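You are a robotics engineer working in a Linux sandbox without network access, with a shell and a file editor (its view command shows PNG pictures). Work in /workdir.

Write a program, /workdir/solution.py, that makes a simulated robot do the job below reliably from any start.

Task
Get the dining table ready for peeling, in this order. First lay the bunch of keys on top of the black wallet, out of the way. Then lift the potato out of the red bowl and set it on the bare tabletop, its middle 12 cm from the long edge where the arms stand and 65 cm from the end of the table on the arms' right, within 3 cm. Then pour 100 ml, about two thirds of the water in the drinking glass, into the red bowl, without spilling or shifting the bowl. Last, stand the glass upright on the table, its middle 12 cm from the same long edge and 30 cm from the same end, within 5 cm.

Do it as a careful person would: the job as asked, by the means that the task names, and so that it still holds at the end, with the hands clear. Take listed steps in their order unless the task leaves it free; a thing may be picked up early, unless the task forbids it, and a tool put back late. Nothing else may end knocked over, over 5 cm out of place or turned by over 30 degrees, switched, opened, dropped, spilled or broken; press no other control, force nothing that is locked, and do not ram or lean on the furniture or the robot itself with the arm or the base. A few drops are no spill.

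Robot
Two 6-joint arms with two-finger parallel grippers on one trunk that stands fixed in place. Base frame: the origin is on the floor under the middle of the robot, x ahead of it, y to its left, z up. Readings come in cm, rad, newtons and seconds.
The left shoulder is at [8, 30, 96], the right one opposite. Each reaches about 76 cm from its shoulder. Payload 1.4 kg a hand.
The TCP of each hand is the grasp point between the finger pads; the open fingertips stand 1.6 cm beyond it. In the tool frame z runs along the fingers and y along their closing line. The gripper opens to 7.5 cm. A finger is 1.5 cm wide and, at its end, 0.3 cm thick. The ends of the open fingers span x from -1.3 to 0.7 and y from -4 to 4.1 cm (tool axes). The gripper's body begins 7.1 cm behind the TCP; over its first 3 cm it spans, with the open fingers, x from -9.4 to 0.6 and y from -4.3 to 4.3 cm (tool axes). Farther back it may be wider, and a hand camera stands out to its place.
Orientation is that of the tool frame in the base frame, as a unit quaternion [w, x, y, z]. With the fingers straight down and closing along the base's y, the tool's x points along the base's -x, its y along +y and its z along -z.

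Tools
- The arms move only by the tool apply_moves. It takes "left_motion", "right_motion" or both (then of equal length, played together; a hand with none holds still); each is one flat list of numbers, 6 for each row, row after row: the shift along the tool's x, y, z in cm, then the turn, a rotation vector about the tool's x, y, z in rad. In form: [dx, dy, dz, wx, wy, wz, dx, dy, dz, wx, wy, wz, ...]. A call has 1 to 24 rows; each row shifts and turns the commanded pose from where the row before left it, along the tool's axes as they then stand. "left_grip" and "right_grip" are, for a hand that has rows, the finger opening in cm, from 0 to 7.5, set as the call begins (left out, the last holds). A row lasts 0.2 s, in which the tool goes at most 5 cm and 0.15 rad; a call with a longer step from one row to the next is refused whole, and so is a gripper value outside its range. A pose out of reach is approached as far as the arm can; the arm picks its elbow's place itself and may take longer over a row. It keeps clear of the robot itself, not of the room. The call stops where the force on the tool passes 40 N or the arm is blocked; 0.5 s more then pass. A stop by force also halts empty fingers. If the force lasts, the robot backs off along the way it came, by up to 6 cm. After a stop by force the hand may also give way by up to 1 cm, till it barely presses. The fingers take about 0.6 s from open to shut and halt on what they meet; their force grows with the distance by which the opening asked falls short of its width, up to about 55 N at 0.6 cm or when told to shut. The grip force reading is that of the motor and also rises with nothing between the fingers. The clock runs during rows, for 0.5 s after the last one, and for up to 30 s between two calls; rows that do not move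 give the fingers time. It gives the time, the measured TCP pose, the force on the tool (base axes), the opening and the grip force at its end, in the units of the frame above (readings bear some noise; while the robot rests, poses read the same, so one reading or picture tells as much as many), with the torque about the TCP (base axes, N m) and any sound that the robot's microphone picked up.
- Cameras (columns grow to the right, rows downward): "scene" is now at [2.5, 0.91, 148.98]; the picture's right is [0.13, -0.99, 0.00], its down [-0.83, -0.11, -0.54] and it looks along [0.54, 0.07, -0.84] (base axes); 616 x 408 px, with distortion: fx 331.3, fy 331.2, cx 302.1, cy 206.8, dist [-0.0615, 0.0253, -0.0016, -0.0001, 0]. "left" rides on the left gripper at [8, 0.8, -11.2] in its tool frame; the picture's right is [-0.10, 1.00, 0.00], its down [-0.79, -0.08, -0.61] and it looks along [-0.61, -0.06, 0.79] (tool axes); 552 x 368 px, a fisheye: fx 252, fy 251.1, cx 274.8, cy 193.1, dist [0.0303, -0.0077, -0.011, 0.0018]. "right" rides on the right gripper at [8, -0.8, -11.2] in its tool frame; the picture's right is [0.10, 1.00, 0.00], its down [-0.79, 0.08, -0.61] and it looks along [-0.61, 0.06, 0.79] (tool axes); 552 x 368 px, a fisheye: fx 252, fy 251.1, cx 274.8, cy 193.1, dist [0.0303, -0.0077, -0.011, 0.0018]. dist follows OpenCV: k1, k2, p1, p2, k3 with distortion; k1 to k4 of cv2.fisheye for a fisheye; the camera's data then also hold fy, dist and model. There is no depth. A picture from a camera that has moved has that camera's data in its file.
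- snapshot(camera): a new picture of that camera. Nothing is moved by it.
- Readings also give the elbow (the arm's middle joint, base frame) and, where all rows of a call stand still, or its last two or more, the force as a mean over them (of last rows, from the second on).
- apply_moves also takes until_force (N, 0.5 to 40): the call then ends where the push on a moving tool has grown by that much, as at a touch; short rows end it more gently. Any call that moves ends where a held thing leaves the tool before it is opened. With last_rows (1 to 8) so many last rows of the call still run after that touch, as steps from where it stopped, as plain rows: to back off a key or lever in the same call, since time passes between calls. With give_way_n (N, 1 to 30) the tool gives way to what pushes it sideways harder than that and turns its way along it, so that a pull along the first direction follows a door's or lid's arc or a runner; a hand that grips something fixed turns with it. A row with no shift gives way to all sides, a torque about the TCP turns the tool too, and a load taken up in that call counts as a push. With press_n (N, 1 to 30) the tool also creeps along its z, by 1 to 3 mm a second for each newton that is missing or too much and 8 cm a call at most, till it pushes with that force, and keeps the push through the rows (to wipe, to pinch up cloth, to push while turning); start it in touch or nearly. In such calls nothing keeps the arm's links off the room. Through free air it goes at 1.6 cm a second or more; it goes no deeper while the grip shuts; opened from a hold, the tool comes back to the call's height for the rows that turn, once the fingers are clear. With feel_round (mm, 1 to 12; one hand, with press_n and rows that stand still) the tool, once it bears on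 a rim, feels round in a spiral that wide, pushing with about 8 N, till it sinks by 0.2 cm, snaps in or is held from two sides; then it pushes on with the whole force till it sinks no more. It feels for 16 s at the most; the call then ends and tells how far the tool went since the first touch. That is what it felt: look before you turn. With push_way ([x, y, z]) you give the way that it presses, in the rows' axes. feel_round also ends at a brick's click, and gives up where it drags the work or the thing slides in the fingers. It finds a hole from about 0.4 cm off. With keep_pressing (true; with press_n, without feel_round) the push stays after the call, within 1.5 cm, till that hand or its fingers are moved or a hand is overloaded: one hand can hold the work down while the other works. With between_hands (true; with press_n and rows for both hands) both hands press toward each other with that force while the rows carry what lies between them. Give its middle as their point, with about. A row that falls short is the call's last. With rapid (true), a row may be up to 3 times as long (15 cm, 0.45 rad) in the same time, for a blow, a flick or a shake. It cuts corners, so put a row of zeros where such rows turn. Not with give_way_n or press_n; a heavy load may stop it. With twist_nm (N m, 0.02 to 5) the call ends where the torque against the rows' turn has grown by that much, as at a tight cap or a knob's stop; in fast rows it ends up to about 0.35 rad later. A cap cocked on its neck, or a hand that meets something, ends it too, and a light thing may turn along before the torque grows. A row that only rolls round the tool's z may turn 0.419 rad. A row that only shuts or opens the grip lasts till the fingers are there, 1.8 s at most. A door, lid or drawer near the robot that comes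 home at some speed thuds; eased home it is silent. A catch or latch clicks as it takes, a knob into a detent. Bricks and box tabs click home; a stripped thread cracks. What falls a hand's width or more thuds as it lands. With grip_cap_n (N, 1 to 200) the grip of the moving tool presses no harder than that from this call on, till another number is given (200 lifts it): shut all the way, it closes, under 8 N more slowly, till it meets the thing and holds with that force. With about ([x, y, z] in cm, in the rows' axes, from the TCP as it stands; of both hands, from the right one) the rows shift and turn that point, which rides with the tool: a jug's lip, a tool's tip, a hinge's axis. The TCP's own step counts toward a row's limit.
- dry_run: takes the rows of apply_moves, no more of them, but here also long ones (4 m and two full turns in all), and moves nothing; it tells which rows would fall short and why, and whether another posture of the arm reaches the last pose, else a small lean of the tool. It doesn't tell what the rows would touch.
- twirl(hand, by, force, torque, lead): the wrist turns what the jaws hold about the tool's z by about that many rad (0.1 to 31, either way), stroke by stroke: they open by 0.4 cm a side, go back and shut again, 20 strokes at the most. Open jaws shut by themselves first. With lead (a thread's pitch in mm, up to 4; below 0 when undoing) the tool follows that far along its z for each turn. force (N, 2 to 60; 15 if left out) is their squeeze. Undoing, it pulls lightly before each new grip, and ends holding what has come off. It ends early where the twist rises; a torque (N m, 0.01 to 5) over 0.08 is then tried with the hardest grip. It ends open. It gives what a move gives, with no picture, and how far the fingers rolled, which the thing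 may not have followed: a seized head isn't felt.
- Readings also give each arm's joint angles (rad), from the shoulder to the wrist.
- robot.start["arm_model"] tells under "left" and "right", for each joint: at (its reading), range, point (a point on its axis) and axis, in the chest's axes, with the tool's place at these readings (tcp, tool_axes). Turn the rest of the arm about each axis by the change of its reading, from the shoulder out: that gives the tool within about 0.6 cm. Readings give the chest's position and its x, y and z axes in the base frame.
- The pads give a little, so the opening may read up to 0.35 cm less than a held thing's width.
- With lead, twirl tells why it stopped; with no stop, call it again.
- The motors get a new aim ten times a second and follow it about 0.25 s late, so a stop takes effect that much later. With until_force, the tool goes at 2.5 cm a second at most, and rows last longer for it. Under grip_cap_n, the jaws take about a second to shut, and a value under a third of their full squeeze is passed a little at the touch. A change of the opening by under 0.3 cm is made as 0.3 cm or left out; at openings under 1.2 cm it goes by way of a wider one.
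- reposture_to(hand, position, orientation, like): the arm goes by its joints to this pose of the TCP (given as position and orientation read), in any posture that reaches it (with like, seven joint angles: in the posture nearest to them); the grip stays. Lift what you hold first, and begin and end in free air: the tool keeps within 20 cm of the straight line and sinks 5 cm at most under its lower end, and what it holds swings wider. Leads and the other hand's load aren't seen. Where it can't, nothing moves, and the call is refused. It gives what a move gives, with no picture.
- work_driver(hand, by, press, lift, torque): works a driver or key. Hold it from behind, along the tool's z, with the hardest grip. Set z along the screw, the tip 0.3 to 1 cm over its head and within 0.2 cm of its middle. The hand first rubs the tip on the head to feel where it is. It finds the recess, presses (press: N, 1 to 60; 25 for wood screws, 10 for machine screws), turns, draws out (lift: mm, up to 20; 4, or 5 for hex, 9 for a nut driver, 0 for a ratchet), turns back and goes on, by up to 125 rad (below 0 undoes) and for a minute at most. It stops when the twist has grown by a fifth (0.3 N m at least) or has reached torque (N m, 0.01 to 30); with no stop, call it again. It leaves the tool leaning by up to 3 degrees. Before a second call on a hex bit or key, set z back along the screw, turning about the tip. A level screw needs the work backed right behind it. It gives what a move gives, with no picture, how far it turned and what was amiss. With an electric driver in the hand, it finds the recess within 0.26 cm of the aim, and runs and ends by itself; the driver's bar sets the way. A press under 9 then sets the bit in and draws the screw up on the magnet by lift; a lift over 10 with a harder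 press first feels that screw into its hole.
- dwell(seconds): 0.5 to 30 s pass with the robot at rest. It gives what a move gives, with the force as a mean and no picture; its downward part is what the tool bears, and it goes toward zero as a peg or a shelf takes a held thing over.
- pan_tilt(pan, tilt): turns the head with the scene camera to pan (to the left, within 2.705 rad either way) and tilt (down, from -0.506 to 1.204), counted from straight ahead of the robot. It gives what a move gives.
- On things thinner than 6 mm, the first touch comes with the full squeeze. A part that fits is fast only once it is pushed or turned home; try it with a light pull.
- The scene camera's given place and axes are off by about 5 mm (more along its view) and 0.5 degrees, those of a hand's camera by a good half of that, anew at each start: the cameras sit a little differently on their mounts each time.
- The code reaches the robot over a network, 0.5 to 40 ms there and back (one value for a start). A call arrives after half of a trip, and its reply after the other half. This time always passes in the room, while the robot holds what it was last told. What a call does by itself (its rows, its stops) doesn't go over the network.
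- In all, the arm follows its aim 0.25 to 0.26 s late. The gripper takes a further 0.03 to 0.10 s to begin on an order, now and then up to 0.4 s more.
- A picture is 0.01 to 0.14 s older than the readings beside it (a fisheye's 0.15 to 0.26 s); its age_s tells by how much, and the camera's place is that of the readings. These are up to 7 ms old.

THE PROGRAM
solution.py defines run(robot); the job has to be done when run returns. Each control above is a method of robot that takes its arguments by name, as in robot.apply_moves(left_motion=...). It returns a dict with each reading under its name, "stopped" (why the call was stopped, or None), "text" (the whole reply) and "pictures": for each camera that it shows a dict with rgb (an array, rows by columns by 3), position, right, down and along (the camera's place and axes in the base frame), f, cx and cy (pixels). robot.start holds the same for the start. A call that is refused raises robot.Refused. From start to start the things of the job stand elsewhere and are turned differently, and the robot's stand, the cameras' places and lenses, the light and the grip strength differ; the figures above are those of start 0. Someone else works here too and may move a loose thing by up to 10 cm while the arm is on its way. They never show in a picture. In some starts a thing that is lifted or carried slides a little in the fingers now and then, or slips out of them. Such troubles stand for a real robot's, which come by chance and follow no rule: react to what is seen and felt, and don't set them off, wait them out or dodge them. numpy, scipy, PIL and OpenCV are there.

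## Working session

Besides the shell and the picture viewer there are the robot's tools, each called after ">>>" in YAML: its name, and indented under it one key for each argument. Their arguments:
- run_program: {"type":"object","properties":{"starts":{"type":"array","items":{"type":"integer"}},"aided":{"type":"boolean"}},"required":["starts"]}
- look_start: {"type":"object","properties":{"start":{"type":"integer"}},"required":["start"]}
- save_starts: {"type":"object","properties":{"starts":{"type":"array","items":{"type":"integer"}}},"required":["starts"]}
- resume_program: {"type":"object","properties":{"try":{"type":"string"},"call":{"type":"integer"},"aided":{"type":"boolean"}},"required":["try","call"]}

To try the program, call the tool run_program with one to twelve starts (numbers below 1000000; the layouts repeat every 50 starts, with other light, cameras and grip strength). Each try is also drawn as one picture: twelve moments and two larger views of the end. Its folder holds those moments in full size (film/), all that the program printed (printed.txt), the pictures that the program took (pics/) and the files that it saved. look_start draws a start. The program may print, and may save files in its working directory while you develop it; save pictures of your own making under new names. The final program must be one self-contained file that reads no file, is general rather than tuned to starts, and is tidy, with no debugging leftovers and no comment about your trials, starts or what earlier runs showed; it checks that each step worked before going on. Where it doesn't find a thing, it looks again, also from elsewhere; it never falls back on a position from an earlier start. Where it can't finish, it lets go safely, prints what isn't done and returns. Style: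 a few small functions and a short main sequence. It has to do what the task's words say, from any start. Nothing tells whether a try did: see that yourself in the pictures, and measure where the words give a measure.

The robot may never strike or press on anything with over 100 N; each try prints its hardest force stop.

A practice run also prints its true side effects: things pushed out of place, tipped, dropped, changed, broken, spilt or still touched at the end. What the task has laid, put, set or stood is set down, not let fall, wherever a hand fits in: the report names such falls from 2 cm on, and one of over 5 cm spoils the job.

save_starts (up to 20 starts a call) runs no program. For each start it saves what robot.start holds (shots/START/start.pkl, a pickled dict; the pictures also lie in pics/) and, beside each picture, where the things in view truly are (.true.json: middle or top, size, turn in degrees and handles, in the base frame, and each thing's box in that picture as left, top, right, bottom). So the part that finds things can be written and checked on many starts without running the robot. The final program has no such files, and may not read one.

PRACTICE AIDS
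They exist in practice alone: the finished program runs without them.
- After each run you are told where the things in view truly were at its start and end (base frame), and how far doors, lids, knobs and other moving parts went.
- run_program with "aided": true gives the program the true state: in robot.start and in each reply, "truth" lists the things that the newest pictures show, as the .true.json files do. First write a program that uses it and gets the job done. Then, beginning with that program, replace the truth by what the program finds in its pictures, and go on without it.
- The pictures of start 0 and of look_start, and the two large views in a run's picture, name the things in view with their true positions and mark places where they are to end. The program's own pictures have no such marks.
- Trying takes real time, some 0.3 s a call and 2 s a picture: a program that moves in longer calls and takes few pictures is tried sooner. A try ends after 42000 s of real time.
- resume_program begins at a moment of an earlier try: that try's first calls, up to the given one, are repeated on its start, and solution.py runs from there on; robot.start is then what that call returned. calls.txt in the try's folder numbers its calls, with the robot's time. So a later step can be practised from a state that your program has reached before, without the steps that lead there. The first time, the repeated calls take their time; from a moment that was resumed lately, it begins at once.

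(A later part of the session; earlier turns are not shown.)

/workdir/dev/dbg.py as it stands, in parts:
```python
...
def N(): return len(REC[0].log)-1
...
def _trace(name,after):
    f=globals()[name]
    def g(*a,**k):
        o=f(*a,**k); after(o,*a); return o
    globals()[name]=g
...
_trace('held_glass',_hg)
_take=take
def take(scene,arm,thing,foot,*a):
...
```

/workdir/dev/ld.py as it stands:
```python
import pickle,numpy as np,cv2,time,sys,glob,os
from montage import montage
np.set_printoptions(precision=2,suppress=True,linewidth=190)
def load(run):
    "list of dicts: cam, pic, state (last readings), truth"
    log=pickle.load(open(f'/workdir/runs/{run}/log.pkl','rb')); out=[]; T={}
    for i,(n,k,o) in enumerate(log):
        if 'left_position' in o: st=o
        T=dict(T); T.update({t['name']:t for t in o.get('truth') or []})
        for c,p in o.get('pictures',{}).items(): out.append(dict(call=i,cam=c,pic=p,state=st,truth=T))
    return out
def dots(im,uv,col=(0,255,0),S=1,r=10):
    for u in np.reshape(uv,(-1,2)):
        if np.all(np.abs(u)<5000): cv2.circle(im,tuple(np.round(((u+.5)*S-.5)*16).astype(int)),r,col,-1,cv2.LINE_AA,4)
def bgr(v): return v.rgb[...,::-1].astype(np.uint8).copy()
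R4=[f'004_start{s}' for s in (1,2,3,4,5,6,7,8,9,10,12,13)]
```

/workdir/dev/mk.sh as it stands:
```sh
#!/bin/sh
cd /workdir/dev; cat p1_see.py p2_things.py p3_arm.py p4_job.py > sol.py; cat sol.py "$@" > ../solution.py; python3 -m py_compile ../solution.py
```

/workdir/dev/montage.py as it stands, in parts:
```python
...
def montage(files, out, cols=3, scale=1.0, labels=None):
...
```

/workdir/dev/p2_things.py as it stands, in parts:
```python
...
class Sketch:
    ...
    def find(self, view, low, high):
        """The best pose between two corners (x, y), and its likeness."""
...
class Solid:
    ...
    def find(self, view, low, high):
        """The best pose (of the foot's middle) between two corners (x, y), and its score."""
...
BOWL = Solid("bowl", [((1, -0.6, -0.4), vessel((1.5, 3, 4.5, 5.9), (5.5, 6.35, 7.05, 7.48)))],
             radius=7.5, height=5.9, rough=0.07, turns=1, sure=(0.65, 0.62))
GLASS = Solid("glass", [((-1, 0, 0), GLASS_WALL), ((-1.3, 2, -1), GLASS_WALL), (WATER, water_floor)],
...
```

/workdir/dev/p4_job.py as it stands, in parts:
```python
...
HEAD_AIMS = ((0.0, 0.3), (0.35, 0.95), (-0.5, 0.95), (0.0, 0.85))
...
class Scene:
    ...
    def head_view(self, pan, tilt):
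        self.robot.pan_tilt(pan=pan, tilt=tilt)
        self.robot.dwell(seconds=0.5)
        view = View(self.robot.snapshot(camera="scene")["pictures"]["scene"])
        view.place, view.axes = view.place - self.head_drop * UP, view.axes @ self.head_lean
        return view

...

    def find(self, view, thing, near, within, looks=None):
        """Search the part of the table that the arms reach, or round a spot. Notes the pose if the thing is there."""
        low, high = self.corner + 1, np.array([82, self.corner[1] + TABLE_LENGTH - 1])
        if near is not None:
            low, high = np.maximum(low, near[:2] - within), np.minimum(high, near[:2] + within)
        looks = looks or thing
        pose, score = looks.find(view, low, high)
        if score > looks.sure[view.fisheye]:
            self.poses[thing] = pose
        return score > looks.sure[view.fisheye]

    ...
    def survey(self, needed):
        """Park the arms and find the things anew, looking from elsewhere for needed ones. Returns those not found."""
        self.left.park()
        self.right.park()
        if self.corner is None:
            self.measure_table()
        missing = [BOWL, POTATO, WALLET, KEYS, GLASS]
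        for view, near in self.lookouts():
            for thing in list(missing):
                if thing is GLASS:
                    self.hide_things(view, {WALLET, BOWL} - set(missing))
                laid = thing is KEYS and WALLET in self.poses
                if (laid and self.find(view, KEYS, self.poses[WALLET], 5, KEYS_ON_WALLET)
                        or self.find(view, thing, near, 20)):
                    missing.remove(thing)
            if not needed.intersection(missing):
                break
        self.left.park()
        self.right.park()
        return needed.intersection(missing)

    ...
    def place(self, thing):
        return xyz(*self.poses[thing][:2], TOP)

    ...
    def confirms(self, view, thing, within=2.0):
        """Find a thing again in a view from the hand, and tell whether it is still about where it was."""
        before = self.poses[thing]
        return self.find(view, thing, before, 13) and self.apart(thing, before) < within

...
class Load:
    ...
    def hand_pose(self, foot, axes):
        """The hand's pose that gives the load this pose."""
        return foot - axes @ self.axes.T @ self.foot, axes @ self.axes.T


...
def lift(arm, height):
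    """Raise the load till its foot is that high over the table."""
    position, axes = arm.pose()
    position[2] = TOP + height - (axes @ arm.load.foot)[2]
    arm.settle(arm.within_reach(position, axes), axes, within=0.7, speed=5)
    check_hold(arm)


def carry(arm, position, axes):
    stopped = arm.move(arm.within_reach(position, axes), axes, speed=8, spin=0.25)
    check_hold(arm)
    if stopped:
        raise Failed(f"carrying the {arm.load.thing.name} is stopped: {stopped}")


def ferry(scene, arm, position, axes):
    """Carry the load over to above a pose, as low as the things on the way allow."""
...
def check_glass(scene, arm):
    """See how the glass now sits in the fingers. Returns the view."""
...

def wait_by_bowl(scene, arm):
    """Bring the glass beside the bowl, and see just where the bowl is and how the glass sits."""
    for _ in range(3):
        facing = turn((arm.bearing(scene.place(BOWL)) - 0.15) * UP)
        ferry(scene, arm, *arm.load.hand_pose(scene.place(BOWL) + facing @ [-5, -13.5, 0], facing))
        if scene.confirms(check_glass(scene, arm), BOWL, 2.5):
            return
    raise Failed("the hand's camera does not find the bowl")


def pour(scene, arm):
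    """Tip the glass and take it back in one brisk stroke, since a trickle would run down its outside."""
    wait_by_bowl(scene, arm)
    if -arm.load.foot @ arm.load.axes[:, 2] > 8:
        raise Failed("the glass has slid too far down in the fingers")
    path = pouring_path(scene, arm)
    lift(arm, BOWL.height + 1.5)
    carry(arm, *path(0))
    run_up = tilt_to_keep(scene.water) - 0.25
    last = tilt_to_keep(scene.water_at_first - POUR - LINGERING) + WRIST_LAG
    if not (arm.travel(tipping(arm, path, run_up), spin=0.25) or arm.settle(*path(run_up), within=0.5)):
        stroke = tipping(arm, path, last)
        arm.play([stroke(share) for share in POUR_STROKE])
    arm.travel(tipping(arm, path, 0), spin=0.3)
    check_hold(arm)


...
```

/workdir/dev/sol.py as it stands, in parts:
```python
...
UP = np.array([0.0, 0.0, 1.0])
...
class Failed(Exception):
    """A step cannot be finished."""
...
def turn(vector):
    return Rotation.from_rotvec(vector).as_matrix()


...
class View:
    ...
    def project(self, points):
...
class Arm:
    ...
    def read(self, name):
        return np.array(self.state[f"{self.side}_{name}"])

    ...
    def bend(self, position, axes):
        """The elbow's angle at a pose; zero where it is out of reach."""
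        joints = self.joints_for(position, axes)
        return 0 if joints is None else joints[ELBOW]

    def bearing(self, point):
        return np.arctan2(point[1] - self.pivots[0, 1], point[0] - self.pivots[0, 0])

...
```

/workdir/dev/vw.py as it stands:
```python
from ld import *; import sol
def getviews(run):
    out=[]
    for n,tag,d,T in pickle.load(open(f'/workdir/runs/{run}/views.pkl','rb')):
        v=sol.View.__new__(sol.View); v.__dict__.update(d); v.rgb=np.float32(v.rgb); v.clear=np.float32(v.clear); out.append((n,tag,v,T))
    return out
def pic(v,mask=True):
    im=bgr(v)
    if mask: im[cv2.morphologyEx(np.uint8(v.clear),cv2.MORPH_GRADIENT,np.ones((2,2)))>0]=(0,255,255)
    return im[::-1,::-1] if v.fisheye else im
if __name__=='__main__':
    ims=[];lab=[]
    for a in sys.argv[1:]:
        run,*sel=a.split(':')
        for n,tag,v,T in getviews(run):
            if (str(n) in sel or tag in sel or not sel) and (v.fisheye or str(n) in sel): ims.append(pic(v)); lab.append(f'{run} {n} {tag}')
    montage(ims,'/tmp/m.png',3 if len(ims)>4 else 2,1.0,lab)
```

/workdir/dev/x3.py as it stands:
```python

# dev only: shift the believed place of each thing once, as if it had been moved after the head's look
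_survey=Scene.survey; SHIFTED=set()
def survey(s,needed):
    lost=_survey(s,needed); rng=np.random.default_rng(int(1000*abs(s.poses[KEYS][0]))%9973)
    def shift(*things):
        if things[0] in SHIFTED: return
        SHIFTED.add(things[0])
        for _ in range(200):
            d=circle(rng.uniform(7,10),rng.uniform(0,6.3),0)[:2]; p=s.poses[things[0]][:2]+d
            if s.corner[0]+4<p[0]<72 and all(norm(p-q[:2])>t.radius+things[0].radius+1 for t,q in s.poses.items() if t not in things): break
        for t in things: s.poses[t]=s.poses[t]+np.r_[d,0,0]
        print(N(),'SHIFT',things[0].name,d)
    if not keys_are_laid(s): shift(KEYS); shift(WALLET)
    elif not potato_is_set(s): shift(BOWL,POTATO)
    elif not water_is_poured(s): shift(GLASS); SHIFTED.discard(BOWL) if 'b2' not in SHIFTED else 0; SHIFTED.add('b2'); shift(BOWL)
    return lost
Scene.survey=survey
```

>>> run_program:
  starts: [60,61,62,63]
  aided: true

```text
start 60: the program ran to its end; ended at 323 s after 204 calls; force stops 0; side effects: bowl was pushed out of place; picture: runs/036_start60/film.png
truly, at the start (base frame, cm): bunch of keys middle [48.9, 10.3, 79.3], turned 13.0 degrees; wallet middle [64.0, 34.7, 79.9], turned 125.0 degrees; potato middle [61.0, -13.0, 81.7], turned 180.0 degrees; dining table top [87.0, 10.0, 79.0], turned -180.0 degrees; glass middle [66.2, -30.0, 84.5], turned -116.0 degrees; bowl middle [61.0, -13.0, 82.0], turned -180.0 degrees; charging plug middle [79.8, 30.4, 79.4], turned -108.0 degrees
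truly, at the end (base frame, cm): bunch of keys middle [65.7, 34.1, 81.1], turned 29.0 degrees; wallet middle [64.0, 34.7, 79.9], turned 125.0 degrees; potato middle [58.7, 5.8, 81.2], turned -146.0 degrees; dining table top [87.0, 10.0, 79.0], turned -180.0 degrees; glass middle [59.4, -29.5, 84.5], turned -112.0 degrees; bowl middle [65.5, -3.7, 82.0], turned -135.0 degrees
itch 41 delta 18
45   hand wallet q 0.68 [ 1.03 -0.19 -0.45 -7.61] at [65.03 34.51]
48   hand wallet q 0.62 [ 0.48  0.15 -0.21  0.91] at [64.48 34.85]
55 set down at [63.91 33.95 82.39]
61   head potato q 0.83 [ 1.15  0.37  0.01 -1.51] at [ 62.15 -12.63]
61 SHIFT bowl [5.38 8.32]
71   hand bowl q 0.63 [0.52 0.37 0.03 1.71] at [ 61.52 -12.63]
Trouble: the bowl has been moved
77   head potato q 0.83 [1.22 0.28 0.   0.69] at [ 62.22 -12.72]
82   hand bowl q 0.85 [-0.12  0.27  0.13  6.56] at [ 60.88 -12.73]
87 took potato right tcp-truth [0.14 0.5  0.61] then [-0.07 -0.05 -0.24] w 5.58 pitch 44 delta 179
97 set down at [58.51  5.64 81.58]
103 SHIFT glass [3.32 6.78]
103 SHIFT bowl [-4.07  6.65]
108   hand glass q 0.66 [  0.12   0.03  -0.09 -59.96] at [ 66.32 -29.97]
113   hand glass q 0.69 [ -0.09  -0.21   0.02 -54.5 ] at [ 66.11 -30.21]
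113   level 7.19 q 0.74 ml 147.3
116   hand glass q 0.69 [ -0.03  -0.11  -0.13 -65.54] at [ 66.17 -30.11]
121 took glass right tcp-truth [ 0.06  0.1  -0.3 ] then [ 0.07 -0.07  0.1 ] w 5.85 pitch 27 delta 244
126   held slide [-0.13  0.02 -0.15] q 0.49 tilt 0.7 1 err [0.   0.15 0.12]
129   held slide [ 0.41  0.08 -0.24] q 0.31 tilt 0.9 0 err [ 0.39  0.43 -0.26]
129   hand bowl q 0.51 [-1.63  9.08  0.14 15.44] at [58.97 -2.82]
132   held slide [ 0.43  0.11 -1.05] q 0.28 tilt 0.5 0 err [ 0.51  0.47 -1.06]
132   hand bowl q 0.64 [ 8.55 13.86 -0.03 22.92] at [69.05  2.16]
136   held slide [-0.09 -0.04  0.87] q 0.41 tilt 0.8 1 err [ 0.13  0.63 -0.2 ]
136   hand bowl q 0.61 [  1.43   3.77  -0.08 -54.82] at [66.93  0.07]
Trouble: the hand's camera does not find the bowl
140   held slide [-0.52 -0.04  0.1 ] q 0.48 tilt 1.9 2 err [-0.01  0.02 -0.07]
149 set down at [ 58.7  -29.47  84.38]
161   hand glass q 0.70 [ -0.12  -0.14  -0.1  -64.18] at [ 59.08 -29.54]
161   level 7.22 q 0.76 ml 148.0
164   hand glass q 0.68 [ -0.02  -0.14  -0.24 -62.8 ] at [ 59.18 -29.54]
169 took glass right tcp-truth [ 0.08 -0.43 -0.15] then [0.07 0.17 0.07] w 5.85 pitch 27 delta 245
174   held slide [ 0.2   0.08 -0.24] q 0.49 tilt 0.1 1 err [ 0.26  0.07 -0.1 ]
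177   held slide [ 0.16  0.05 -0.31] q 0.44 tilt 1.3 1 err [ 0.07  0.39 -0.15]
177   hand bowl q 0.72 [  1.8    1.99  -0.7  -44.12] at [67.3  -1.71]
187   held slide [0.23 0.03 0.3 ] q 0.48 tilt 1.0 4 err [ 0.02 -0.01 -0.17]
196 set down at [ 58.52 -29.46  84.43]
199   hand glass q 0.68 [ -0.18   0.07  -0.03 -68.29] at [ 59.22 -29.43]
199   level 2.46 q 0.43 ml 34.0
The table is ready.
calls 204 cpu 26

start 61: the program ran to its end; ended at 275 s after 175 calls; force stops 0; side effects: none; picture: runs/036_start61/film.png
truly, at the start (base frame, cm): bunch of keys middle [63.2, 12.1, 79.3], turned 23.0 degrees; wallet middle [61.0, 36.4, 79.9], turned 109.0 degrees; potato middle [61.0, -13.0, 81.7], turned 180.0 degrees; dining table top [87.0, 10.0, 79.0], turned -180.0 degrees; glass middle [68.1, -40.5, 84.5], turned -55.0 degrees; bowl middle [61.0, -13.0, 82.0], turned -180.0 degrees; charging plug middle [79.8, 30.4, 79.4], turned -108.0 degrees
truly, at the end (base frame, cm): bunch of keys middle [62.4, 36.3, 81.1], turned 32.0 degrees; wallet middle [61.1, 36.5, 79.9], turned 109.0 degrees; potato middle [57.9, 5.6, 81.2], turned -142.0 degrees; dining table top [87.0, 10.0, 79.0], turned -180.0 degrees; glass middle [58.6, -29.8, 84.5], turned -51.0 degrees; bowl middle [61.0, -13.0, 82.0], turned 180.0 degrees
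16 table [-0.43  0.63  0.13] 0.41
19 SHIFT keys [-6.95 -4.32]
19 SHIFT wallet [-2.6   7.39]
29   hand keys q 0.79 [-0.26 -0.06  0.54  2.13] at [62.94 12.04]
34   hand keys q 0.70 [-0.33 -0.08  0.52  1.39] at [62.87 12.02]
40 took keys left tcp-truth [-1.94 -0.56  1.34] then [ 0.38 -0.14 -0.04] w 4.32 pitch 42 delta 21
45   hand wallet q 0.79 [ 0.65 -0.19 -0.2   1.15] at [61.65 36.21]
48   hand wallet q 0.76 [ 0.26 -0.51 -0.43 -1.71] at [61.26 35.89]
55 set down at [60.47 35.51 82.4 ]
60 SHIFT bowl [ 9.28 -1.13]
70   hand bowl q 0.26 [10.41  1.02 -0.25 -3.15] at [ 71.41 -11.98]
73   hand bowl q 0.27 [ 10.8   -1.08  -0.32 -17.44] at [ 71.8  -14.08]
78   hand bowl q 0.47 [ 0.61  0.15  0.05 -2.96] at [ 61.61 -12.85]
82   hand bowl q 0.40 [ 0.37 -0.33 -0.12 -1.21] at [ 61.37 -13.33]
87   hand bowl q 0.34 [ 0.71 -0.14 -0.14 -1.67] at [ 61.71 -13.14]
Trouble: the hand's camera does not find the bowl
97   hand bowl q 0.81 [-0.06  0.2  -0.02 -0.24] at [ 60.94 -12.8 ]
101 took potato right tcp-truth [0.2  0.18 0.59] then [-0.01  0.06 -0.01] w 5.58 pitch 44 delta 183
111 set down at [57.78  5.75 81.78]
117 SHIFT glass [3.46 6.19]
117 SHIFT bowl [-6.96 -3.7 ]
122   hand glass q 0.63 [ 0.16  0.12 -0.02 49.81] at [ 68.26 -40.38]
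127   hand glass q 0.66 [ 0.11 -0.06 -0.13 59.78] at [ 68.21 -40.56]
127   level 7.36 q 0.73 ml 151.6
130   hand glass q 0.62 [-0.04 -0.   -0.01 59.69] at [ 68.06 -40.5 ]
135 took glass right tcp-truth [-0.07  0.02 -0.06] then [0.05 0.13 0.04] w 6.3 pitch 27 delta 315
140   held slide [-0.16 -0.1   0.12] q 0.44 tilt 0.7 0 err [-0.1   0.29  0.34]
143   held slide [-0.04 -0.11  0.17] q 0.41 tilt 0.6 2 err [-0.14  0.31  0.07]
143   hand bowl q 0.89 [  0.32   0.69  -0.02 -11.71] at [ 61.32 -12.31]
147   held slide [-0.12 -0.    0.13] q 0.42 tilt 0.6 2 err [-0.22  0.35 -0.03]
147   hand bowl q 0.79 [-0.05  0.45  0.1   6.19] at [ 60.95 -12.55]
158   held slide [-0.11 -0.08  0.16] q 0.46 tilt 0.7 2 err [-0.23  0.11  0.02]
167 set down at [ 57.57 -29.41  84.48]
170   hand glass q 0.62 [-0.14  0.15 -0.09 55.4 ] at [ 58.46 -29.65]
170   level 3.29 q 0.51 ml 52.4
The table is ready.
calls 175 cpu 24

start 62: the program ran to its end; ended at 389 s after 237 calls; force stops 0; side effects: none; picture: runs/036_start62/film.png
truly, at the start (base frame, cm): bunch of keys middle [58.8, 16.9, 79.3], turned -148.0 degrees; wallet middle [71.1, 28.3, 79.9], turned 84.0 degrees; potato middle [66.0, -18.0, 81.7], turned 180.0 degrees; dining table top [92.0, 5.0, 79.0], turned -180.0 degrees; glass middle [74.3, -34.9, 84.5], turned 173.0 degrees; bowl middle [66.0, -18.0, 82.0], turned -180.0 degrees
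truly, at the end (base frame, cm): bunch of keys middle [72.1, 29.3, 81.1], turned -118.0 degrees; wallet middle [71.1, 28.4, 79.9], turned 84.0 degrees; potato middle [64.0, 0.5, 81.2], turned -149.0 degrees; dining table top [92.0, 5.0, 79.0], turned -180.0 degrees; glass middle [64.0, -34.5, 84.5], turned 173.0 degrees; bowl middle [66.0, -18.0, 82.0], turned 180.0 degrees
truly, parts that move: remote power button slides from 0 (shut) to 2 (open) mm: -0 at the start, -0 to -0 on the way, -0 at the end; remote minus button slides from 0 (shut) to 2 (open) mm: -0 at the start, -0 to -0 on the way, -0 at the end
 ]
70 took keys left tcp-truth [0.06 0.88 1.22] then [ 0.4  -0.11  0.13] w 4.32 pitch 42 delta 247
75   hand wallet q 0.65 [ 0.61 -0.05 -0.13  1.22] at [71.71 28.25]
82 set down at [71.7  30.14 82.44]
88   head potato q 0.81 [ 1.33  0.44  0.01 -3.07] at [ 67.33 -17.56]
88 SHIFT bowl [-5.31 -6.25]
98   hand bowl q 0.85 [-0.23 -0.29  0.33 -2.6 ] at [ 65.77 -18.29]
Trouble: the bowl has been moved
104   head potato q 0.81 [ 1.3   0.46  0.01 -3.14] at [ 67.3  -17.54]
109   hand bowl q 0.86 [-0.02  0.27 -0.02 -0.62] at [ 65.98 -17.73]
117 took potato right tcp-truth [0.46 0.24 0.68] then [-0.05 -0.05 -0.29] w 5.58 pitch 43 delta 183
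127 set down at [63.57  0.76 81.62]
133 SHIFT glass [-6.96 -1.84]
133 SHIFT bowl [-6.75  4.91]
137   hand glass q 0.64 [-0.21 -0.29  0.11  4.17] at [ 74.09 -35.19]
142   hand glass q 0.69 [-0.06  0.05  0.21  0.26] at [ 74.24 -34.85]
142   level 7.19 q 0.77 ml 147.2
145   hand glass q 0.68 [-0.13  0.17 -0.04 12.23] at [ 74.17 -34.73]
154 took glass right tcp-truth [-0.13  0.22  0.59] then [ 0.02 -0.12  0.04] w 6.39 pitch 24 delta 177
160   held slide [ 0.44  0.04 -0.09] q 0.46 tilt 0.1 1 err [ 0.27 -0.03  0.05]
163   held slide [ 0.45 -0.02  0.23] q 0.26 tilt 0.9 2 err [-0.03  0.27  0.12]
163   hand bowl q 0.42 [-2.66 11.06  0.09  4.16] at [63.34 -6.94]
166   held slide [0.19 0.02 0.19] q 0.37 tilt 0.1 1 err [0.12 0.16 0.26]
166   hand bowl q 0.46 [-2.86 10.17  0.03 -6.88] at [63.14 -7.83]
169   held slide [0.29 0.04 0.25] q 0.38 tilt 0.2 1 err [0.2  0.35 0.3 ]
169   hand bowl q 0.49 [ 5.83  5.79  0.02 -7.5 ] at [ 71.83 -12.21]
Trouble: the hand's camera does not find the bowl
172   held slide [ 0.02  0.13 -0.34] q 0.46 tilt 0.7 1 err [ 0.03  0.05 -0.22]
181 set down at [ 63.   -34.24  84.9 ]
193   hand glass q 0.67 [-0.24  0.04 -0.1   5.92] at [ 63.86 -34.36]
193   level 7.32 q 0.74 ml 150.6
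196   hand glass q 0.68 [-0.28 -0.17 -0.19  2.71] at [ 63.82 -34.57]
201 took glass right tcp-truth [-0.13 -0.04 -0.08] then [-0.02  0.1  -0.12] w 6.32 pitch 27 delta 177
206   held slide [ 0.19  0.   -0.29] q 0.44 tilt 1.0 0 err [-0.06  0.05 -0.16]
209   held slide [ 0.16  0.02 -0.35] q 0.41 tilt 0.1 1 err [-0.01  0.23 -0.18]
209   hand bowl q 0.90 [ 0.18  0.31 -0.15 -4.45] at [ 66.18 -17.69]
220   held slide [ 0.23  0.02 -0.36] q 0.47 tilt 0.5 2 err [ 0.02 -0.11 -0.15]
229 set down at [ 63.53 -34.32  84.3 ]
232   hand glass q 0.67 [-0.18  0.1  -0.12  8.58] at [ 63.82 -34.4 ]
232   level 2.80 q 0.44 ml 41.5
The table is ready.
calls 237 cpu 45

start 63: the program ran to its end; ended at 309 s after 208 calls; force stops 0; side effects: none; picture: runs/036_start63/film.png
truly, at the start (base frame, cm): bunch of keys middle [63.9, 13.4, 79.3], turned -101.0 degrees; wallet middle [60.5, 28.3, 79.9], turned -76.0 degrees; potato middle [61.0, -18.0, 81.7], turned 180.0 degrees; dining table top [87.0, 5.0, 79.0], turned -180.0 degrees; glass middle [50.8, -46.6, 84.5], turned 167.0 degrees; bowl middle [61.0, -18.0, 82.0], turned -180.0 degrees; charging plug middle [79.8, 25.4, 79.4], turned -108.0 degrees
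truly, at the end (base frame, cm): bunch of keys middle [61.8, 28.3, 81.1], turned -64.0 degrees; wallet middle [60.5, 28.3, 79.9], turned -76.0 degrees; potato middle [58.9, 0.4, 81.2], turned -149.0 degrees; dining table top [87.0, 5.0, 79.0], turned -180.0 degrees; glass middle [59.9, -34.5, 84.5], turned -165.0 degrees; bowl middle [61.0, -18.0, 82.0], turned 180.0 degrees
19  3.  ] at [61.27 28.28]
48   hand wallet q 0.59 [ 0.04 -0.34  0.01 -0.98] at [60.54 27.96]
55 set down at [60.67 29.08 82.58]
61   head potato q 0.85 [ 1.58  0.28  0.01 -4.33] at [ 62.58 -17.72]
61 SHIFT bowl [-2.34  6.77]
71   hand bowl q 0.89 [ 0.23  0.11 -0.    1.53] at [ 61.23 -17.89]
Trouble: the bowl has been moved
77   head potato q 0.86 [ 1.61  0.28  0.01 -1.22] at [ 62.61 -17.72]
82   hand bowl q 0.82 [ 0.19  0.03  0.06 -1.61] at [ 61.19 -17.97]
87 took potato right tcp-truth [0.42 0.18 0.58] then [-0.07  0.   -0.18] w 5.57 pitch 44 delta 181
98 set down at [58.9  0.6 81.6]
104 SHIFT glass [1.83 9.16]
104 SHIFT bowl [-4.99  4.93]
108   hand glass q 0.35 [ 0.26 -0.46  0.14 11.27] at [ 51.06 -47.06]
111   hand glass q 0.38 [ 0.4  -0.53  0.   10.16] at [ 51.2  -47.13]
116   hand glass q 0.62 [-0.05 -0.52 -0.02 12.19] at [ 50.75 -47.12]
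116   level 7.34 q 0.72 ml 151.2
120   hand glass q 0.56 [-0.11 -0.2  -0.   11.87] at [ 50.69 -46.8 ]
125 took glass right tcp-truth [ 0.15 -0.3  -0.02] then [-0.02 -0.01 -0.05] w 6.29 pitch 26 delta 187
129   held slide [-0.21 -0.08 -0.01] q 0.43 tilt 1.3 1 err [-0.4  -0.34  0.12]
132   held slide [ 0.53 -0.04 -0.06] q 0.35 tilt 1.9 1 err [ 0.18  0.05 -0.06]
132   hand bowl q 0.48 [ 0.61  0.8   0.08 -2.08] at [ 61.61 -17.2 ]
135   held slide [-0.29  0.07  0.46] q 0.23 tilt 0.4 2 err [-0.02  0.11  0.59]
135   hand bowl q 0.55 [ 9.5  11.04  0.21  6.41] at [70.5  -6.96]
138   held slide [-0.25 -0.    0.48] q 0.23 tilt 0.3 2 err [-0.05 -0.16  0.47]
138   hand bowl q 0.51 [7.95 8.84 0.24 2.48] at [68.95 -9.16]
Trouble: the hand's camera does not find the bowl
141   held slide [-0.68 -0.01  0.11] q 0.38 tilt 0.6 2 err [-0.43 -0.19  0.06]
149 set down at [ 59.19 -34.45  84.39]
161   hand glass q 0.61 [ -0.08  -0.14  -0.12 -12.59] at [ 59.92 -34.34]
161   level 7.28 q 0.69 ml 149.6
164   hand glass q 0.60 [ -0.24  -0.14  -0.03 -20.61] at [ 59.76 -34.34]
169 took glass right tcp-truth [-0.15 -0.08  0.11] then [0.03 0.   0.04] w 5.9 pitch 26 delta 197
175   held slide [-0.27  0.07 -1.  ] q 0.49 tilt 0.1 3 err [ 0.02 -0.01  0.07]
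179   held slide [ 0.08  0.03 -0.07] q 0.44 tilt 0.4 2 err [-0.01  0.16 -0.03]
179   hand bowl q 0.78 [0.1  0.21 0.16 6.12] at [ 61.1  -17.79]
190   held slide [ 0.11 -0.04  0.03] q 0.51 tilt 0.3 3 err [ 0.11 -0.06 -0.  ]
198 set down at [ 59.15 -34.58  85.65]
203   hand glass q 0.63 [ -0.03  -0.09  -0.09 -24.12] at [ 59.87 -34.59]
203   level 3.40 q 0.59 ml 55.0
The table is ready.
calls 208 cpu 26
```

```bash
cd /workdir/dev; python3 - <<'EOF'
s=open('p4_job.py').read()
old=s[s.index("def wait_by_bowl"):s.index("def pour(scene")]
new='''def wait_by_bowl(scene, arm):
    """Bring the glass beside the bowl and higher than its rim, and see just where the bowl is."""
    for _ in range(3):
        facing = turn((arm.bearing(scene.place(BOWL)) - 0.15) * UP)
        ferry(scene, arm, *arm.load.hand_pose(scene.place(BOWL) + facing @ [-8, -14, BOWL.height - 0.5], facing))
        if scene.confirms(check_glass(scene, arm), BOWL, 2.5):
            return
        scene.find(scene.head_view(*HEAD_AIMS[-1]), BOWL)
    raise Failed("the hand's camera does not find the bowl")


'''
s=s.replace(old,new)
s=s.replace("    lift(arm, BOWL.height + 1.5)\n    carry(arm, *path(0))","    carry(arm, *path(0))")
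s=s.replace("def find(self, view, thing, near, within, looks=None):","def find(self, view, thing, near=None, within=20, looks=None):")
s=s.replace("or self.find(view, thing, near, 20)):","or self.find(view, thing, near)):")
open('p4_job.py','w').write(s)
s=open('p2_things.py').read()
s=s.replace("sure=(0.65, 0.62)","sure=(0.65, 0.68)")
open('p2_things.py','w').write(s)
s=open('dbg.py').read()
s=s.replace("_take=take","_trace('pouring_path',lambda o,sc,arm:print(N(),'path',np.round(o.args[2:],2),'elbow %.2f'%arm.bend(*o(1.4)),'foot',arm.load.foot))\n_take=take")
open('dbg.py','w').write(s)
EOF
./mk.sh dbg.py x3.py; for s in 60 62; do python3 - <<EOF
import pickle,numpy as np
log=pickle.load(open('/workdir/runs/036_start$s/log.pkl','rb'))
for i,(n,k,o) in enumerate(log):
    g=[t for t in o.get('truth') or [] if t['name']=='glass']
    if g and g[0]['tilt']>20: print(i,n,len(k.get('right_motion',[]))//6,o['time'],o['right_joint angles'],g[0]['tilt'],g[0]['centre'])
EOF
done
```

```text
180 apply_moves 13 283.2 [0.375, 0.935, 0.0, 1.016, 0.208, 1.817, -0.536] 37 [68.8, -11.8, 92.6]
181 apply_moves 2 284.2 [0.377, 0.934, 0.0, 1.026, 0.215, 1.824, -0.532] 37 [68.5, -12.0, 92.0]
182 apply_moves 24 290.1 [0.445, 1.033, 0.0, 0.913, 0.195, 2.042, -0.759] 54 [69.4, -10.1, 92.8]
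212 apply_moves 13 351.1 [0.136, 0.737, 0.0, 1.309, 0.291, 1.803, -0.483] 36 [63.7, -27.6, 92.9]
213 apply_moves 2 352.1 [0.134, 0.756, 0.0, 1.295, 0.307, 1.808, -0.478] 36 [63.8, -27.6, 92.2]
214 apply_moves 24 357.4 [0.215, 0.88, 0.0, 1.1, 0.419, 2.047, -0.651] 53 [64.7, -26.5, 92.7]
```

>>> run_program:
  starts: [60,62,63,64]
  aided: true

```text
start 60: the program ran to its end; ended at 269 s after 174 calls; force stops 0; side effects: none; picture: runs/037_start60/film.png
truly, at the start (base frame, cm): bunch of keys middle [48.9, 10.3, 79.3], turned 13.0 degrees; wallet middle [64.0, 34.7, 79.9], turned 125.0 degrees; potato middle [61.0, -13.0, 81.7], turned 180.0 degrees; dining table top [87.0, 10.0, 79.0], turned -180.0 degrees; glass middle [66.2, -30.0, 84.5], turned -116.0 degrees; bowl middle [61.0, -13.0, 82.0], turned -180.0 degrees; charging plug middle [79.8, 30.4, 79.4], turned -108.0 degrees
truly, at the end (base frame, cm): bunch of keys middle [65.6, 36.0, 81.1], turned 31.0 degrees; wallet middle [64.0, 34.7, 79.9], turned 125.0 degrees; potato middle [59.1, 5.6, 81.2], turned -150.0 degrees; dining table top [87.0, 10.0, 79.0], turned -180.0 degrees; glass middle [59.3, -29.5, 84.5], turned -112.0 degrees; bowl middle [61.0, -13.0, 82.0], turned 180.0 degrees
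16 table [ 0.32  0.47 -0.13] 0.38
19   head potato q 0.83 [1.19 0.22 0.   0.93] at [ 62.19 -12.78]
19 SHIFT keys [ 5.96 -7.72]
19 SHIFT wallet [-2.52 -7.97]
29   hand keys q 0.70 [ 0.54 -0.08  0.49  2.02] at [49.44 10.22]
34   hand keys q 0.83 [ 0.11 -0.03  0.52  1.2 ] at [49.01 10.27]
40 took keys left tcp-truth [-1.39 -0.43  1.25] then [ 0.32 -0.09  0.01] w 4.29 pitch 41 delta 18
45   hand wallet q 0.69 [ 0.69  1.84 -0.29 89.68] at [64.69 36.54]
48   hand wallet q 0.66 [ 0.4   0.34 -0.3   0.88] at [64.4  35.04]
55 set down at [63.62 35.83 82.36]
61   head potato q 0.82 [1.22 0.28 0.01 0.24] at [ 62.22 -12.72]
61 SHIFT bowl [6.84 3.46]
71   hand bowl q 0.39 [0.52 0.33 0.05 1.9 ] at [ 61.52 -12.67]
74   hand bowl q 0.41 [ 0.75  0.12 -0.03 -0.87] at [ 61.75 -12.88]
79   hand bowl q 0.41 [ 0.71  0.2   0.03 -6.77] at [ 61.71 -12.8 ]
84   hand bowl q 0.80 [ 0.16 -0.2  -0.23  0.95] at [ 61.16 -13.2 ]
Trouble: the bowl has been moved
89   head potato q 0.83 [1.26 0.18 0.   4.06] at [ 62.26 -12.82]
94   hand bowl q 0.82 [-0.3   0.4   0.04 -2.35] at [ 60.7 -12.6]
99 took potato right tcp-truth [0.01 0.51 0.73] then [-0.09 -0.09 -0.37] w 5.58 pitch 43 delta 176
109 set down at [58.49  5.59 81.56]
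115 SHIFT glass [-8.61 -4.17]
115 SHIFT bowl [7.63 3.17]
119   hand glass q 0.62 [ -0.19   0.08  -0.08 -59.68] at [ 66.01 -29.92]
124   hand glass q 0.68 [ -0.19   0.11   0.05 -55.03] at [ 66.01 -29.89]
124   level 7.20 q 0.77 ml 147.4
127   hand glass q 0.69 [ -0.08  -0.06  -0.12 -61.68] at [ 66.12 -30.06]
132 took glass right tcp-truth [-0.07  0.18 -0.19] then [-0.   -0.03 -0.  ] w 5.85 pitch 27 delta 244
138   held slide [-0.29  0.1  -0.03] q 0.41 tilt 0.1 1 err [-0.22  0.26  0.18]
142   held slide [ 0.19  0.05 -0.23] q 0.43 tilt 0.3 1 err [ 0.22  0.27 -0.02]
142   hand bowl q 0.56 [ 8.38  3.9  -0.11 -7.68] at [69.38 -9.1 ]
148   held slide [ 0.14  0.02 -0.32] q 0.48 tilt 0.3 1 err [ 0.32  0.08 -0.1 ]
148   hand bowl q 0.71 [ 1.1   0.97  0.08 -5.58] at [ 62.1  -12.03]
148 path [0.31 1.1 ] elbow 1.34 foot [ 4.74 -0.    2.4 ]
157   held slide [ 0.2   0.07 -0.2 ] q 0.50 tilt 0.3 1 err [ 0.37  0.07 -0.12]
166 set down at [ 58.33 -29.52  84.32]
169   hand glass q 0.68 [ -0.09  -0.03  -0.03 -70.55] at [ 59.21 -29.53]
169   level 3.04 q 0.44 ml 46.9
The table is ready.
calls 174 cpu 24

start 62: the program ran to its end; ended at 310 s after 183 calls; force stops 0; side effects: none; picture: runs/037_start62/film.png
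truly, at the start (base frame, cm): bunch of keys middle [58.8, 16.9, 79.3], turned -148.0 degrees; wallet middle [71.1, 28.3, 79.9], turned 84.0 degrees; potato middle [66.0, -18.0, 81.7], turned 180.0 degrees; dining table top [92.0, 5.0, 79.0], turned -180.0 degrees; glass middle [74.3, -34.9, 84.5], turned 173.0 degrees; bowl middle [66.0, -18.0, 82.0], turned -180.0 degrees
truly, at the end (base frame, cm): bunch of keys middle [71.8, 29.0, 81.1], turned -114.0 degrees; wallet middle [71.1, 28.3, 79.9], turned 84.0 degrees; potato middle [63.8, 0.3, 81.2], turned -149.0 degrees; dining table top [92.0, 5.0, 79.0], turned -180.0 degrees; glass middle [64.2, -34.9, 84.5], turned 166.0 degrees; bowl middle [65.9, -18.1, 82.0], turned 180.0 degrees
truly, parts that move: remote power button slides from 0 (shut) to 2 (open) mm: -0 at the start, -0 to -0 on the way, -0 at the end; remote plus button slides from 0 (shut) to 2 (open) mm: -0 at the start, -0 to -0 on the way, -0 at the end; remote minus button slides from 0 (shut) to 2 (open) mm: -0 at the start, -0 to -0 on the way, -0 at the end
16 table [0.39 0.57 0.35] 0.36
19   head potato q 0.81 [ 1.32  0.38  0.01 -0.34] at [ 67.32 -17.62]
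19 SHIFT keys [ 8.86 -1.26]
19 SHIFT wallet [-6.9   5.69]
29   hand keys q 0.52 [0.18 0.1  0.52 0.46] at [58.98 17.  ]
34   hand keys q 0.73 [-0.01  0.09  0.45  1.97] at [58.79 16.99]
40 took keys left tcp-truth [0.28 0.97 1.43] then [ 0.41 -0.04 -0.01] w 4.39 pitch 42 delta 246
   [call 41 stopped: stopped in row 5 (left hand): the held thing left the tool; the commanded pose is now the measured one ]
Trouble: the hand does not hold the keys
50   head potato q 0.80 [ 1.39  0.39  0.02 -2.91] at [ 67.39 -17.61]
55   hand keys q 0.77 [-0.09  0.1   0.47  1.67] at [58.11 17.3 ]
61 took keys left tcp-truth [0.19 1.28 1.34] then [ 0.28 -0.3   0.03] w 4.35 pitch 42 delta 247
66   hand wallet q 0.65 [ 0.66 -0.05 -0.12  1.83] at [71.76 28.25]
73 set down at [71.59 29.93 82.47]
79   head potato q 0.81 [1.51 0.35 0.01 3.27] at [ 67.51 -17.65]
79 SHIFT bowl [-2.31  7.59]
89   hand bowl q 0.91 [-0.05  0.37  0.01  6.5 ] at [ 65.95 -17.63]
Trouble: the bowl has been moved
95   head potato q 0.81 [ 1.34  0.38  0.01 -2.85] at [ 67.34 -17.62]
100   hand bowl q 0.86 [ 0.03  0.23 -0.01 -3.81] at [ 66.03 -17.77]
106 took potato right tcp-truth [0.42 0.32 0.68] then [-0.05 -0.06 -0.45] w 5.58 pitch 43 delta 183
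116 set down at [63.47  0.62 81.45]
122 SHIFT glass [-7.06  1.96]
122 SHIFT bowl [-9.9   0.52]
127   hand glass q 0.65 [-0.24  0.01  0.14  1.99] at [ 74.06 -34.89]
132   hand glass q 0.69 [ 0.   -0.24  0.11  6.91] at [ 74.3  -35.14]
132   level 7.25 q 0.76 ml 148.8
135   hand glass q 0.69 [-0.19 -0.06 -0.07  4.74] at [ 74.11 -34.96]
140 took glass right tcp-truth [-0.07  0.09  0.78] then [-0.01 -0.   -0.09] w 6.39 pitch 23 delta 177
145   held slide [0.51 0.01 0.01] q 0.47 tilt 0.6 0 err [0.21 0.05 0.06]
149   held slide [-0.2  -0.15 -0.14] q 0.44 tilt 1.4 3 err [-0.19 -0.09 -0.11]
149   hand bowl q 0.49 [  2.01   1.76  -0.08 -14.11] at [ 67.91 -16.34]
156   held slide [-0.14 -0.07 -0.08] q 0.42 tilt 0.3 2 err [-0.15  0.19 -0.12]
156   hand bowl q 0.74 [0.77 0.87 0.02 1.17] at [ 66.67 -17.23]
156 path [0.21 1.1 ] elbow 0.95 foot [5.5  0.01 2.84]
166   held slide [-0.16 -0.09 -0.11] q 0.45 tilt 0.4 2 err [-0.12  0.07 -0.08]
175 set down at [ 62.99 -34.45  85.18]
178   hand glass q 0.68 [-0.06  0.09 -0.17 16.92] at [ 64.14 -34.81]
178   level 2.99 q 0.41 ml 45.7
The table is ready.
calls 183 cpu 35

start 63: the program ran to its end; ended at 246 s after 162 calls; force stops 0; side effects: none; picture: runs/037_start63/film.png
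truly, at the start (base frame, cm): bunch of keys middle [63.9, 13.4, 79.3], turned -101.0 degrees; wallet middle [60.5, 28.3, 79.9], turned -76.0 degrees; potato middle [61.0, -18.0, 81.7], turned 180.0 degrees; dining table top [87.0, 5.0, 79.0], turned -180.0 degrees; glass middle [50.8, -46.6, 84.5], turned 167.0 degrees; bowl middle [61.0, -18.0, 82.0], turned -180.0 degrees; charging plug middle [79.8, 25.4, 79.4], turned -108.0 degrees
truly, at the end (base frame, cm): bunch of keys middle [60.9, 28.5, 81.1], turned -69.0 degrees; wallet middle [60.5, 28.3, 79.9], turned -76.0 degrees; potato middle [59.0, 0.7, 81.2], turned -149.0 degrees; dining table top [87.0, 5.0, 79.0], turned -180.0 degrees; glass middle [59.4, -34.4, 84.5], turned -175.0 degrees; bowl middle [61.0, -18.0, 82.0], turned 180.0 degrees
truly, parts that move: remote power button slides from 0 (shut) to 2 (open) mm: -0 at the start, -0 to -0 on the way, -0 at the end
16 table [0.71 0.59 0.56] 0.33
19   head potato q 0.85 [1.53 0.26 0.01 0.27] at [ 62.53 -17.74]
19 SHIFT keys [ 0.81 -7.29]
19 SHIFT wallet [ 9.37 -0.23]
29   hand keys q 0.88 [-0.03 -0.26  0.5   1.48] at [63.87 13.14]
34   hand keys q 0.79 [-0.21 -0.2   0.45  0.56] at [63.69 13.2 ]
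40 took keys left tcp-truth [-0.39  1.18  1.3 ] then [ 0.01 -0.14 -0.06] w 4.34 pitch 41 delta 291
45   hand wallet q 0.47 [ 0.19 -0.15 -0.12 -0.5 ] at [60.69 28.15]
48   hand wallet q 0.57 [-0.11 -0.43 -0.1  -4.06] at [60.39 27.87]
55 set down at [59.92 29.14 82.34]
61   head potato q 0.85 [ 1.53  0.28  0.01 -2.61] at [ 62.53 -17.72]
61 SHIFT bowl [ 0.24 -7.66]
71   hand bowl q 0.75 [ 0.18 -0.27  0.27 -5.64] at [ 61.18 -18.27]
Trouble: the bowl has been moved
77   head potato q 0.86 [ 1.53  0.25  0.01 -0.51] at [ 62.53 -17.75]
82   hand bowl q 0.82 [ 0.17  0.14 -0.   -0.46] at [ 61.17 -17.86]
87 took potato right tcp-truth [0.55 0.26 0.63] then [-0.18 -0.06 -0.37] w 5.57 pitch 43 delta 181
97 set down at [58.89  0.68 81.47]
103 SHIFT glass [4.27 5.75]
103 SHIFT bowl [ 1.44 -7.22]
107   hand glass q 0.42 [ 0.42 -0.45 -0.08 14.91] at [ 51.22 -47.05]
112   hand glass q 0.42 [ 0.3  -0.46 -0.08 17.46] at [ 51.1  -47.06]
112   level 7.23 q 0.69 ml 148.3
115   hand glass q 0.57 [-0.09 -0.17  0.01 13.  ] at [ 50.71 -46.77]
120 took glass right tcp-truth [-0.14 -0.17 -0.07] then [ 0.02  0.08 -0.05] w 6.29 pitch 26 delta 188
125   held slide [-0.37 -0.14  0.12] q 0.39 tilt 0.5 4 err [-0.57 -0.19  0.22]
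129   held slide [ 0.28  0.02 -0.06] q 0.41 tilt 0.9 3 err [ 0.24  0.09 -0.08]
129   hand bowl q 0.55 [  1.63   0.82  -0.08 -11.44] at [ 62.63 -17.18]
135   held slide [ 0.36  0.09 -0.14] q 0.38 tilt 0.4 3 err [ 0.24  0.23 -0.05]
135   hand bowl q 0.72 [0.89 0.98 0.12 4.17] at [ 61.89 -17.02]
135 path [0.23 1.1 ] elbow 1.32 foot [ 4.79 -0.    2.46]
145   held slide [-0.41 -0.13  0.05] q 0.38 tilt 0.4 4 err [-0.61 -0.13  0.08]
154 set down at [ 58.65 -34.43  84.39]
157   hand glass q 0.63 [-0.01 -0.08 -0.14 -0.73] at [ 59.39 -34.48]
157   level 3.52 q 0.62 ml 57.8
The table is ready.
calls 162 cpu 23

start 64: the program ran to its end; ended at 295 s after 177 calls; force stops 0; side effects: none; picture: runs/037_start64/film.png
truly, at the start (base frame, cm): bunch of keys middle [57.6, 0.2, 79.3], turned 108.0 degrees; wallet middle [61.3, 20.2, 79.9], turned 105.0 degrees; potato middle [61.0, -18.0, 81.7], turned 180.0 degrees; dining table top [87.0, 5.0, 79.0], turned -180.0 degrees; glass middle [64.2, -31.4, 84.5], turned -73.0 degrees; bowl middle [61.0, -18.0, 82.0], turned -180.0 degrees; charging plug middle [79.8, 25.4, 79.4], turned -108.0 degrees
truly, at the end (base frame, cm): bunch of keys middle [62.5, 20.3, 81.1], turned 103.0 degrees; wallet middle [61.4, 20.3, 79.9], turned 105.0 degrees; potato middle [59.5, 0.4, 81.2], turned -146.0 degrees; dining table top [87.0, 5.0, 79.0], turned -180.0 degrees; glass middle [59.7, -34.7, 84.5], turned -93.0 degrees; bowl middle [61.0, -18.0, 82.0], turned 180.0 degrees
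16 table [0.74 0.43 0.77] 0.33
19   head potato q 0.89 [ 1.43  0.23  0.01 -2.42] at [ 62.43 -17.77]
19 SHIFT keys [9.28 1.27]
19 SHIFT wallet [-7.17  0.57]
29   hand keys q 0.35 [  2.29  -5.63   0.5  -36.23] at [59.89 -5.43]
32   hand keys q 0.36 [  2.15  -5.51   0.51 -35.37] at [59.75 -5.31]
37   hand keys q 0.32 [  4.68  15.46   0.52 -34.78] at [62.28 15.66]
42   hand keys q 0.36 [  1.98  -3.67   0.54 -39.87] at [59.58 -3.47]
45   hand keys q 0.34 [  2.26  -4.71   0.51 -50.98] at [59.86 -4.51]
Trouble: the hand's camera does not find the keys
51   head potato q 0.89 [ 1.44  0.22  0.01 -2.21] at [ 62.44 -17.78]
56   hand keys q 0.83 [-0.38 -0.15  0.53  2.27] at [57.22  0.05]
62 took keys left tcp-truth [-0.59 -1.13  1.23] then [ 0.35 -0.16  0.09] w 4.36 pitch 42 delta 111
67   hand wallet q 0.59 [ 0.24  0.08 -0.09  0.33] at [61.54 20.28]
74 set down at [61.85 19.26 82.43]
80   head potato q 0.89 [ 1.43  0.22  0.01 -2.69] at [ 62.43 -17.78]
80 SHIFT bowl [-7.04  6.5 ]
90   hand bowl q 0.91 [-0.09  0.27  0.03 13.04] at [ 60.91 -17.73]
Trouble: the bowl has been moved
96   head potato q 0.89 [ 1.43  0.22  0.01 -3.43] at [ 62.43 -17.78]
101   hand bowl q 0.86 [-0.11  0.25  0.03  0.87] at [ 60.89 -17.75]
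105 took potato right tcp-truth [0.15 0.3  0.6 ] then [0.06 0.05 0.03] w 5.58 pitch 44 delta 184
115 set down at [59.02  0.58 81.82]
121 SHIFT glass [-2.76 -7.53]
121 SHIFT bowl [ 9.14 -2.67]
125   hand glass q 0.65 [-0.29  0.09  0.03 75.91] at [ 63.91 -31.31]
128   hand glass q 0.61 [-0.2  -0.22  0.02 79.06] at [ 64.   -31.62]
128   level 7.23 q 0.78 ml 148.2
131   hand glass q 0.69 [-0.24  0.23 -0.09 73.53] at [ 63.96 -31.17]
136 took glass right tcp-truth [-0.22  0.13 -0.07] then [-0.05  0.17 -0.18] w 6.3 pitch 26 delta 271
141   held slide [ 0.27 -0.01 -0.03] q 0.42 tilt 0.7 0 err [-0.02  0.38  0.18]
145   held slide [ 0.41  0.09 -0.1 ] q 0.45 tilt 0.6 0 err [0.15 0.38 0.12]
145   hand bowl q 0.47 [  1.61   1.28   0.08 -11.35] at [ 62.61 -16.72]
151   held slide [ 0.36  0.03 -0.16] q 0.44 tilt 0.3 1 err [ 0.09  0.33 -0.07]
151   hand bowl q 0.76 [0.67 0.82 0.19 9.01] at [ 61.67 -17.18]
151 path [0.23 1.1 ] elbow 1.47 foot [ 4.69 -0.    2.38]
160   held slide [ 0.33  0.08 -0.24] q 0.46 tilt 0.6 1 err [ 0.06  0.15 -0.04]
169 set down at [ 58.72 -34.58  84.25]
172   hand glass q 0.70 [ -0.04  -0.02  -0.12 -73.08] at [ 59.66 -34.72]
172   level 3.18 q 0.48 ml 50.0
The table is ready.
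calls 177 cpu 38
```

```bash
cd /workdir/dev; python3 - <<'EOF'
from vw import *
from sol import *
ims=[];lab=[]
for run,call in (('037_start60',148),('037_start62',156),('037_start63',135),('031_start52',102)):
    for n,tag,v,T in getviews(run):
        if n==call and tag=='bowl':
            c=np.r_[T['bowl']['centre'][:2],79]; im=pic(v)[::-1,::-1].copy()
            im=cv2.resize(im,None,fx=2,fy=2,interpolation=cv2.INTER_CUBIC)
            dots(im,v.project(c+BOWL.cues[0][1]((v.place-c)[None])[0]),S=2,r=20)
            ims.append(im[::-1,::-1][330:,100:900].copy()); lab.append(f'{run} {n} {v.place-c}')
montage(ims,'/tmp/m.png',2,1.0,lab)
EOF
```

```text
(no output)
```

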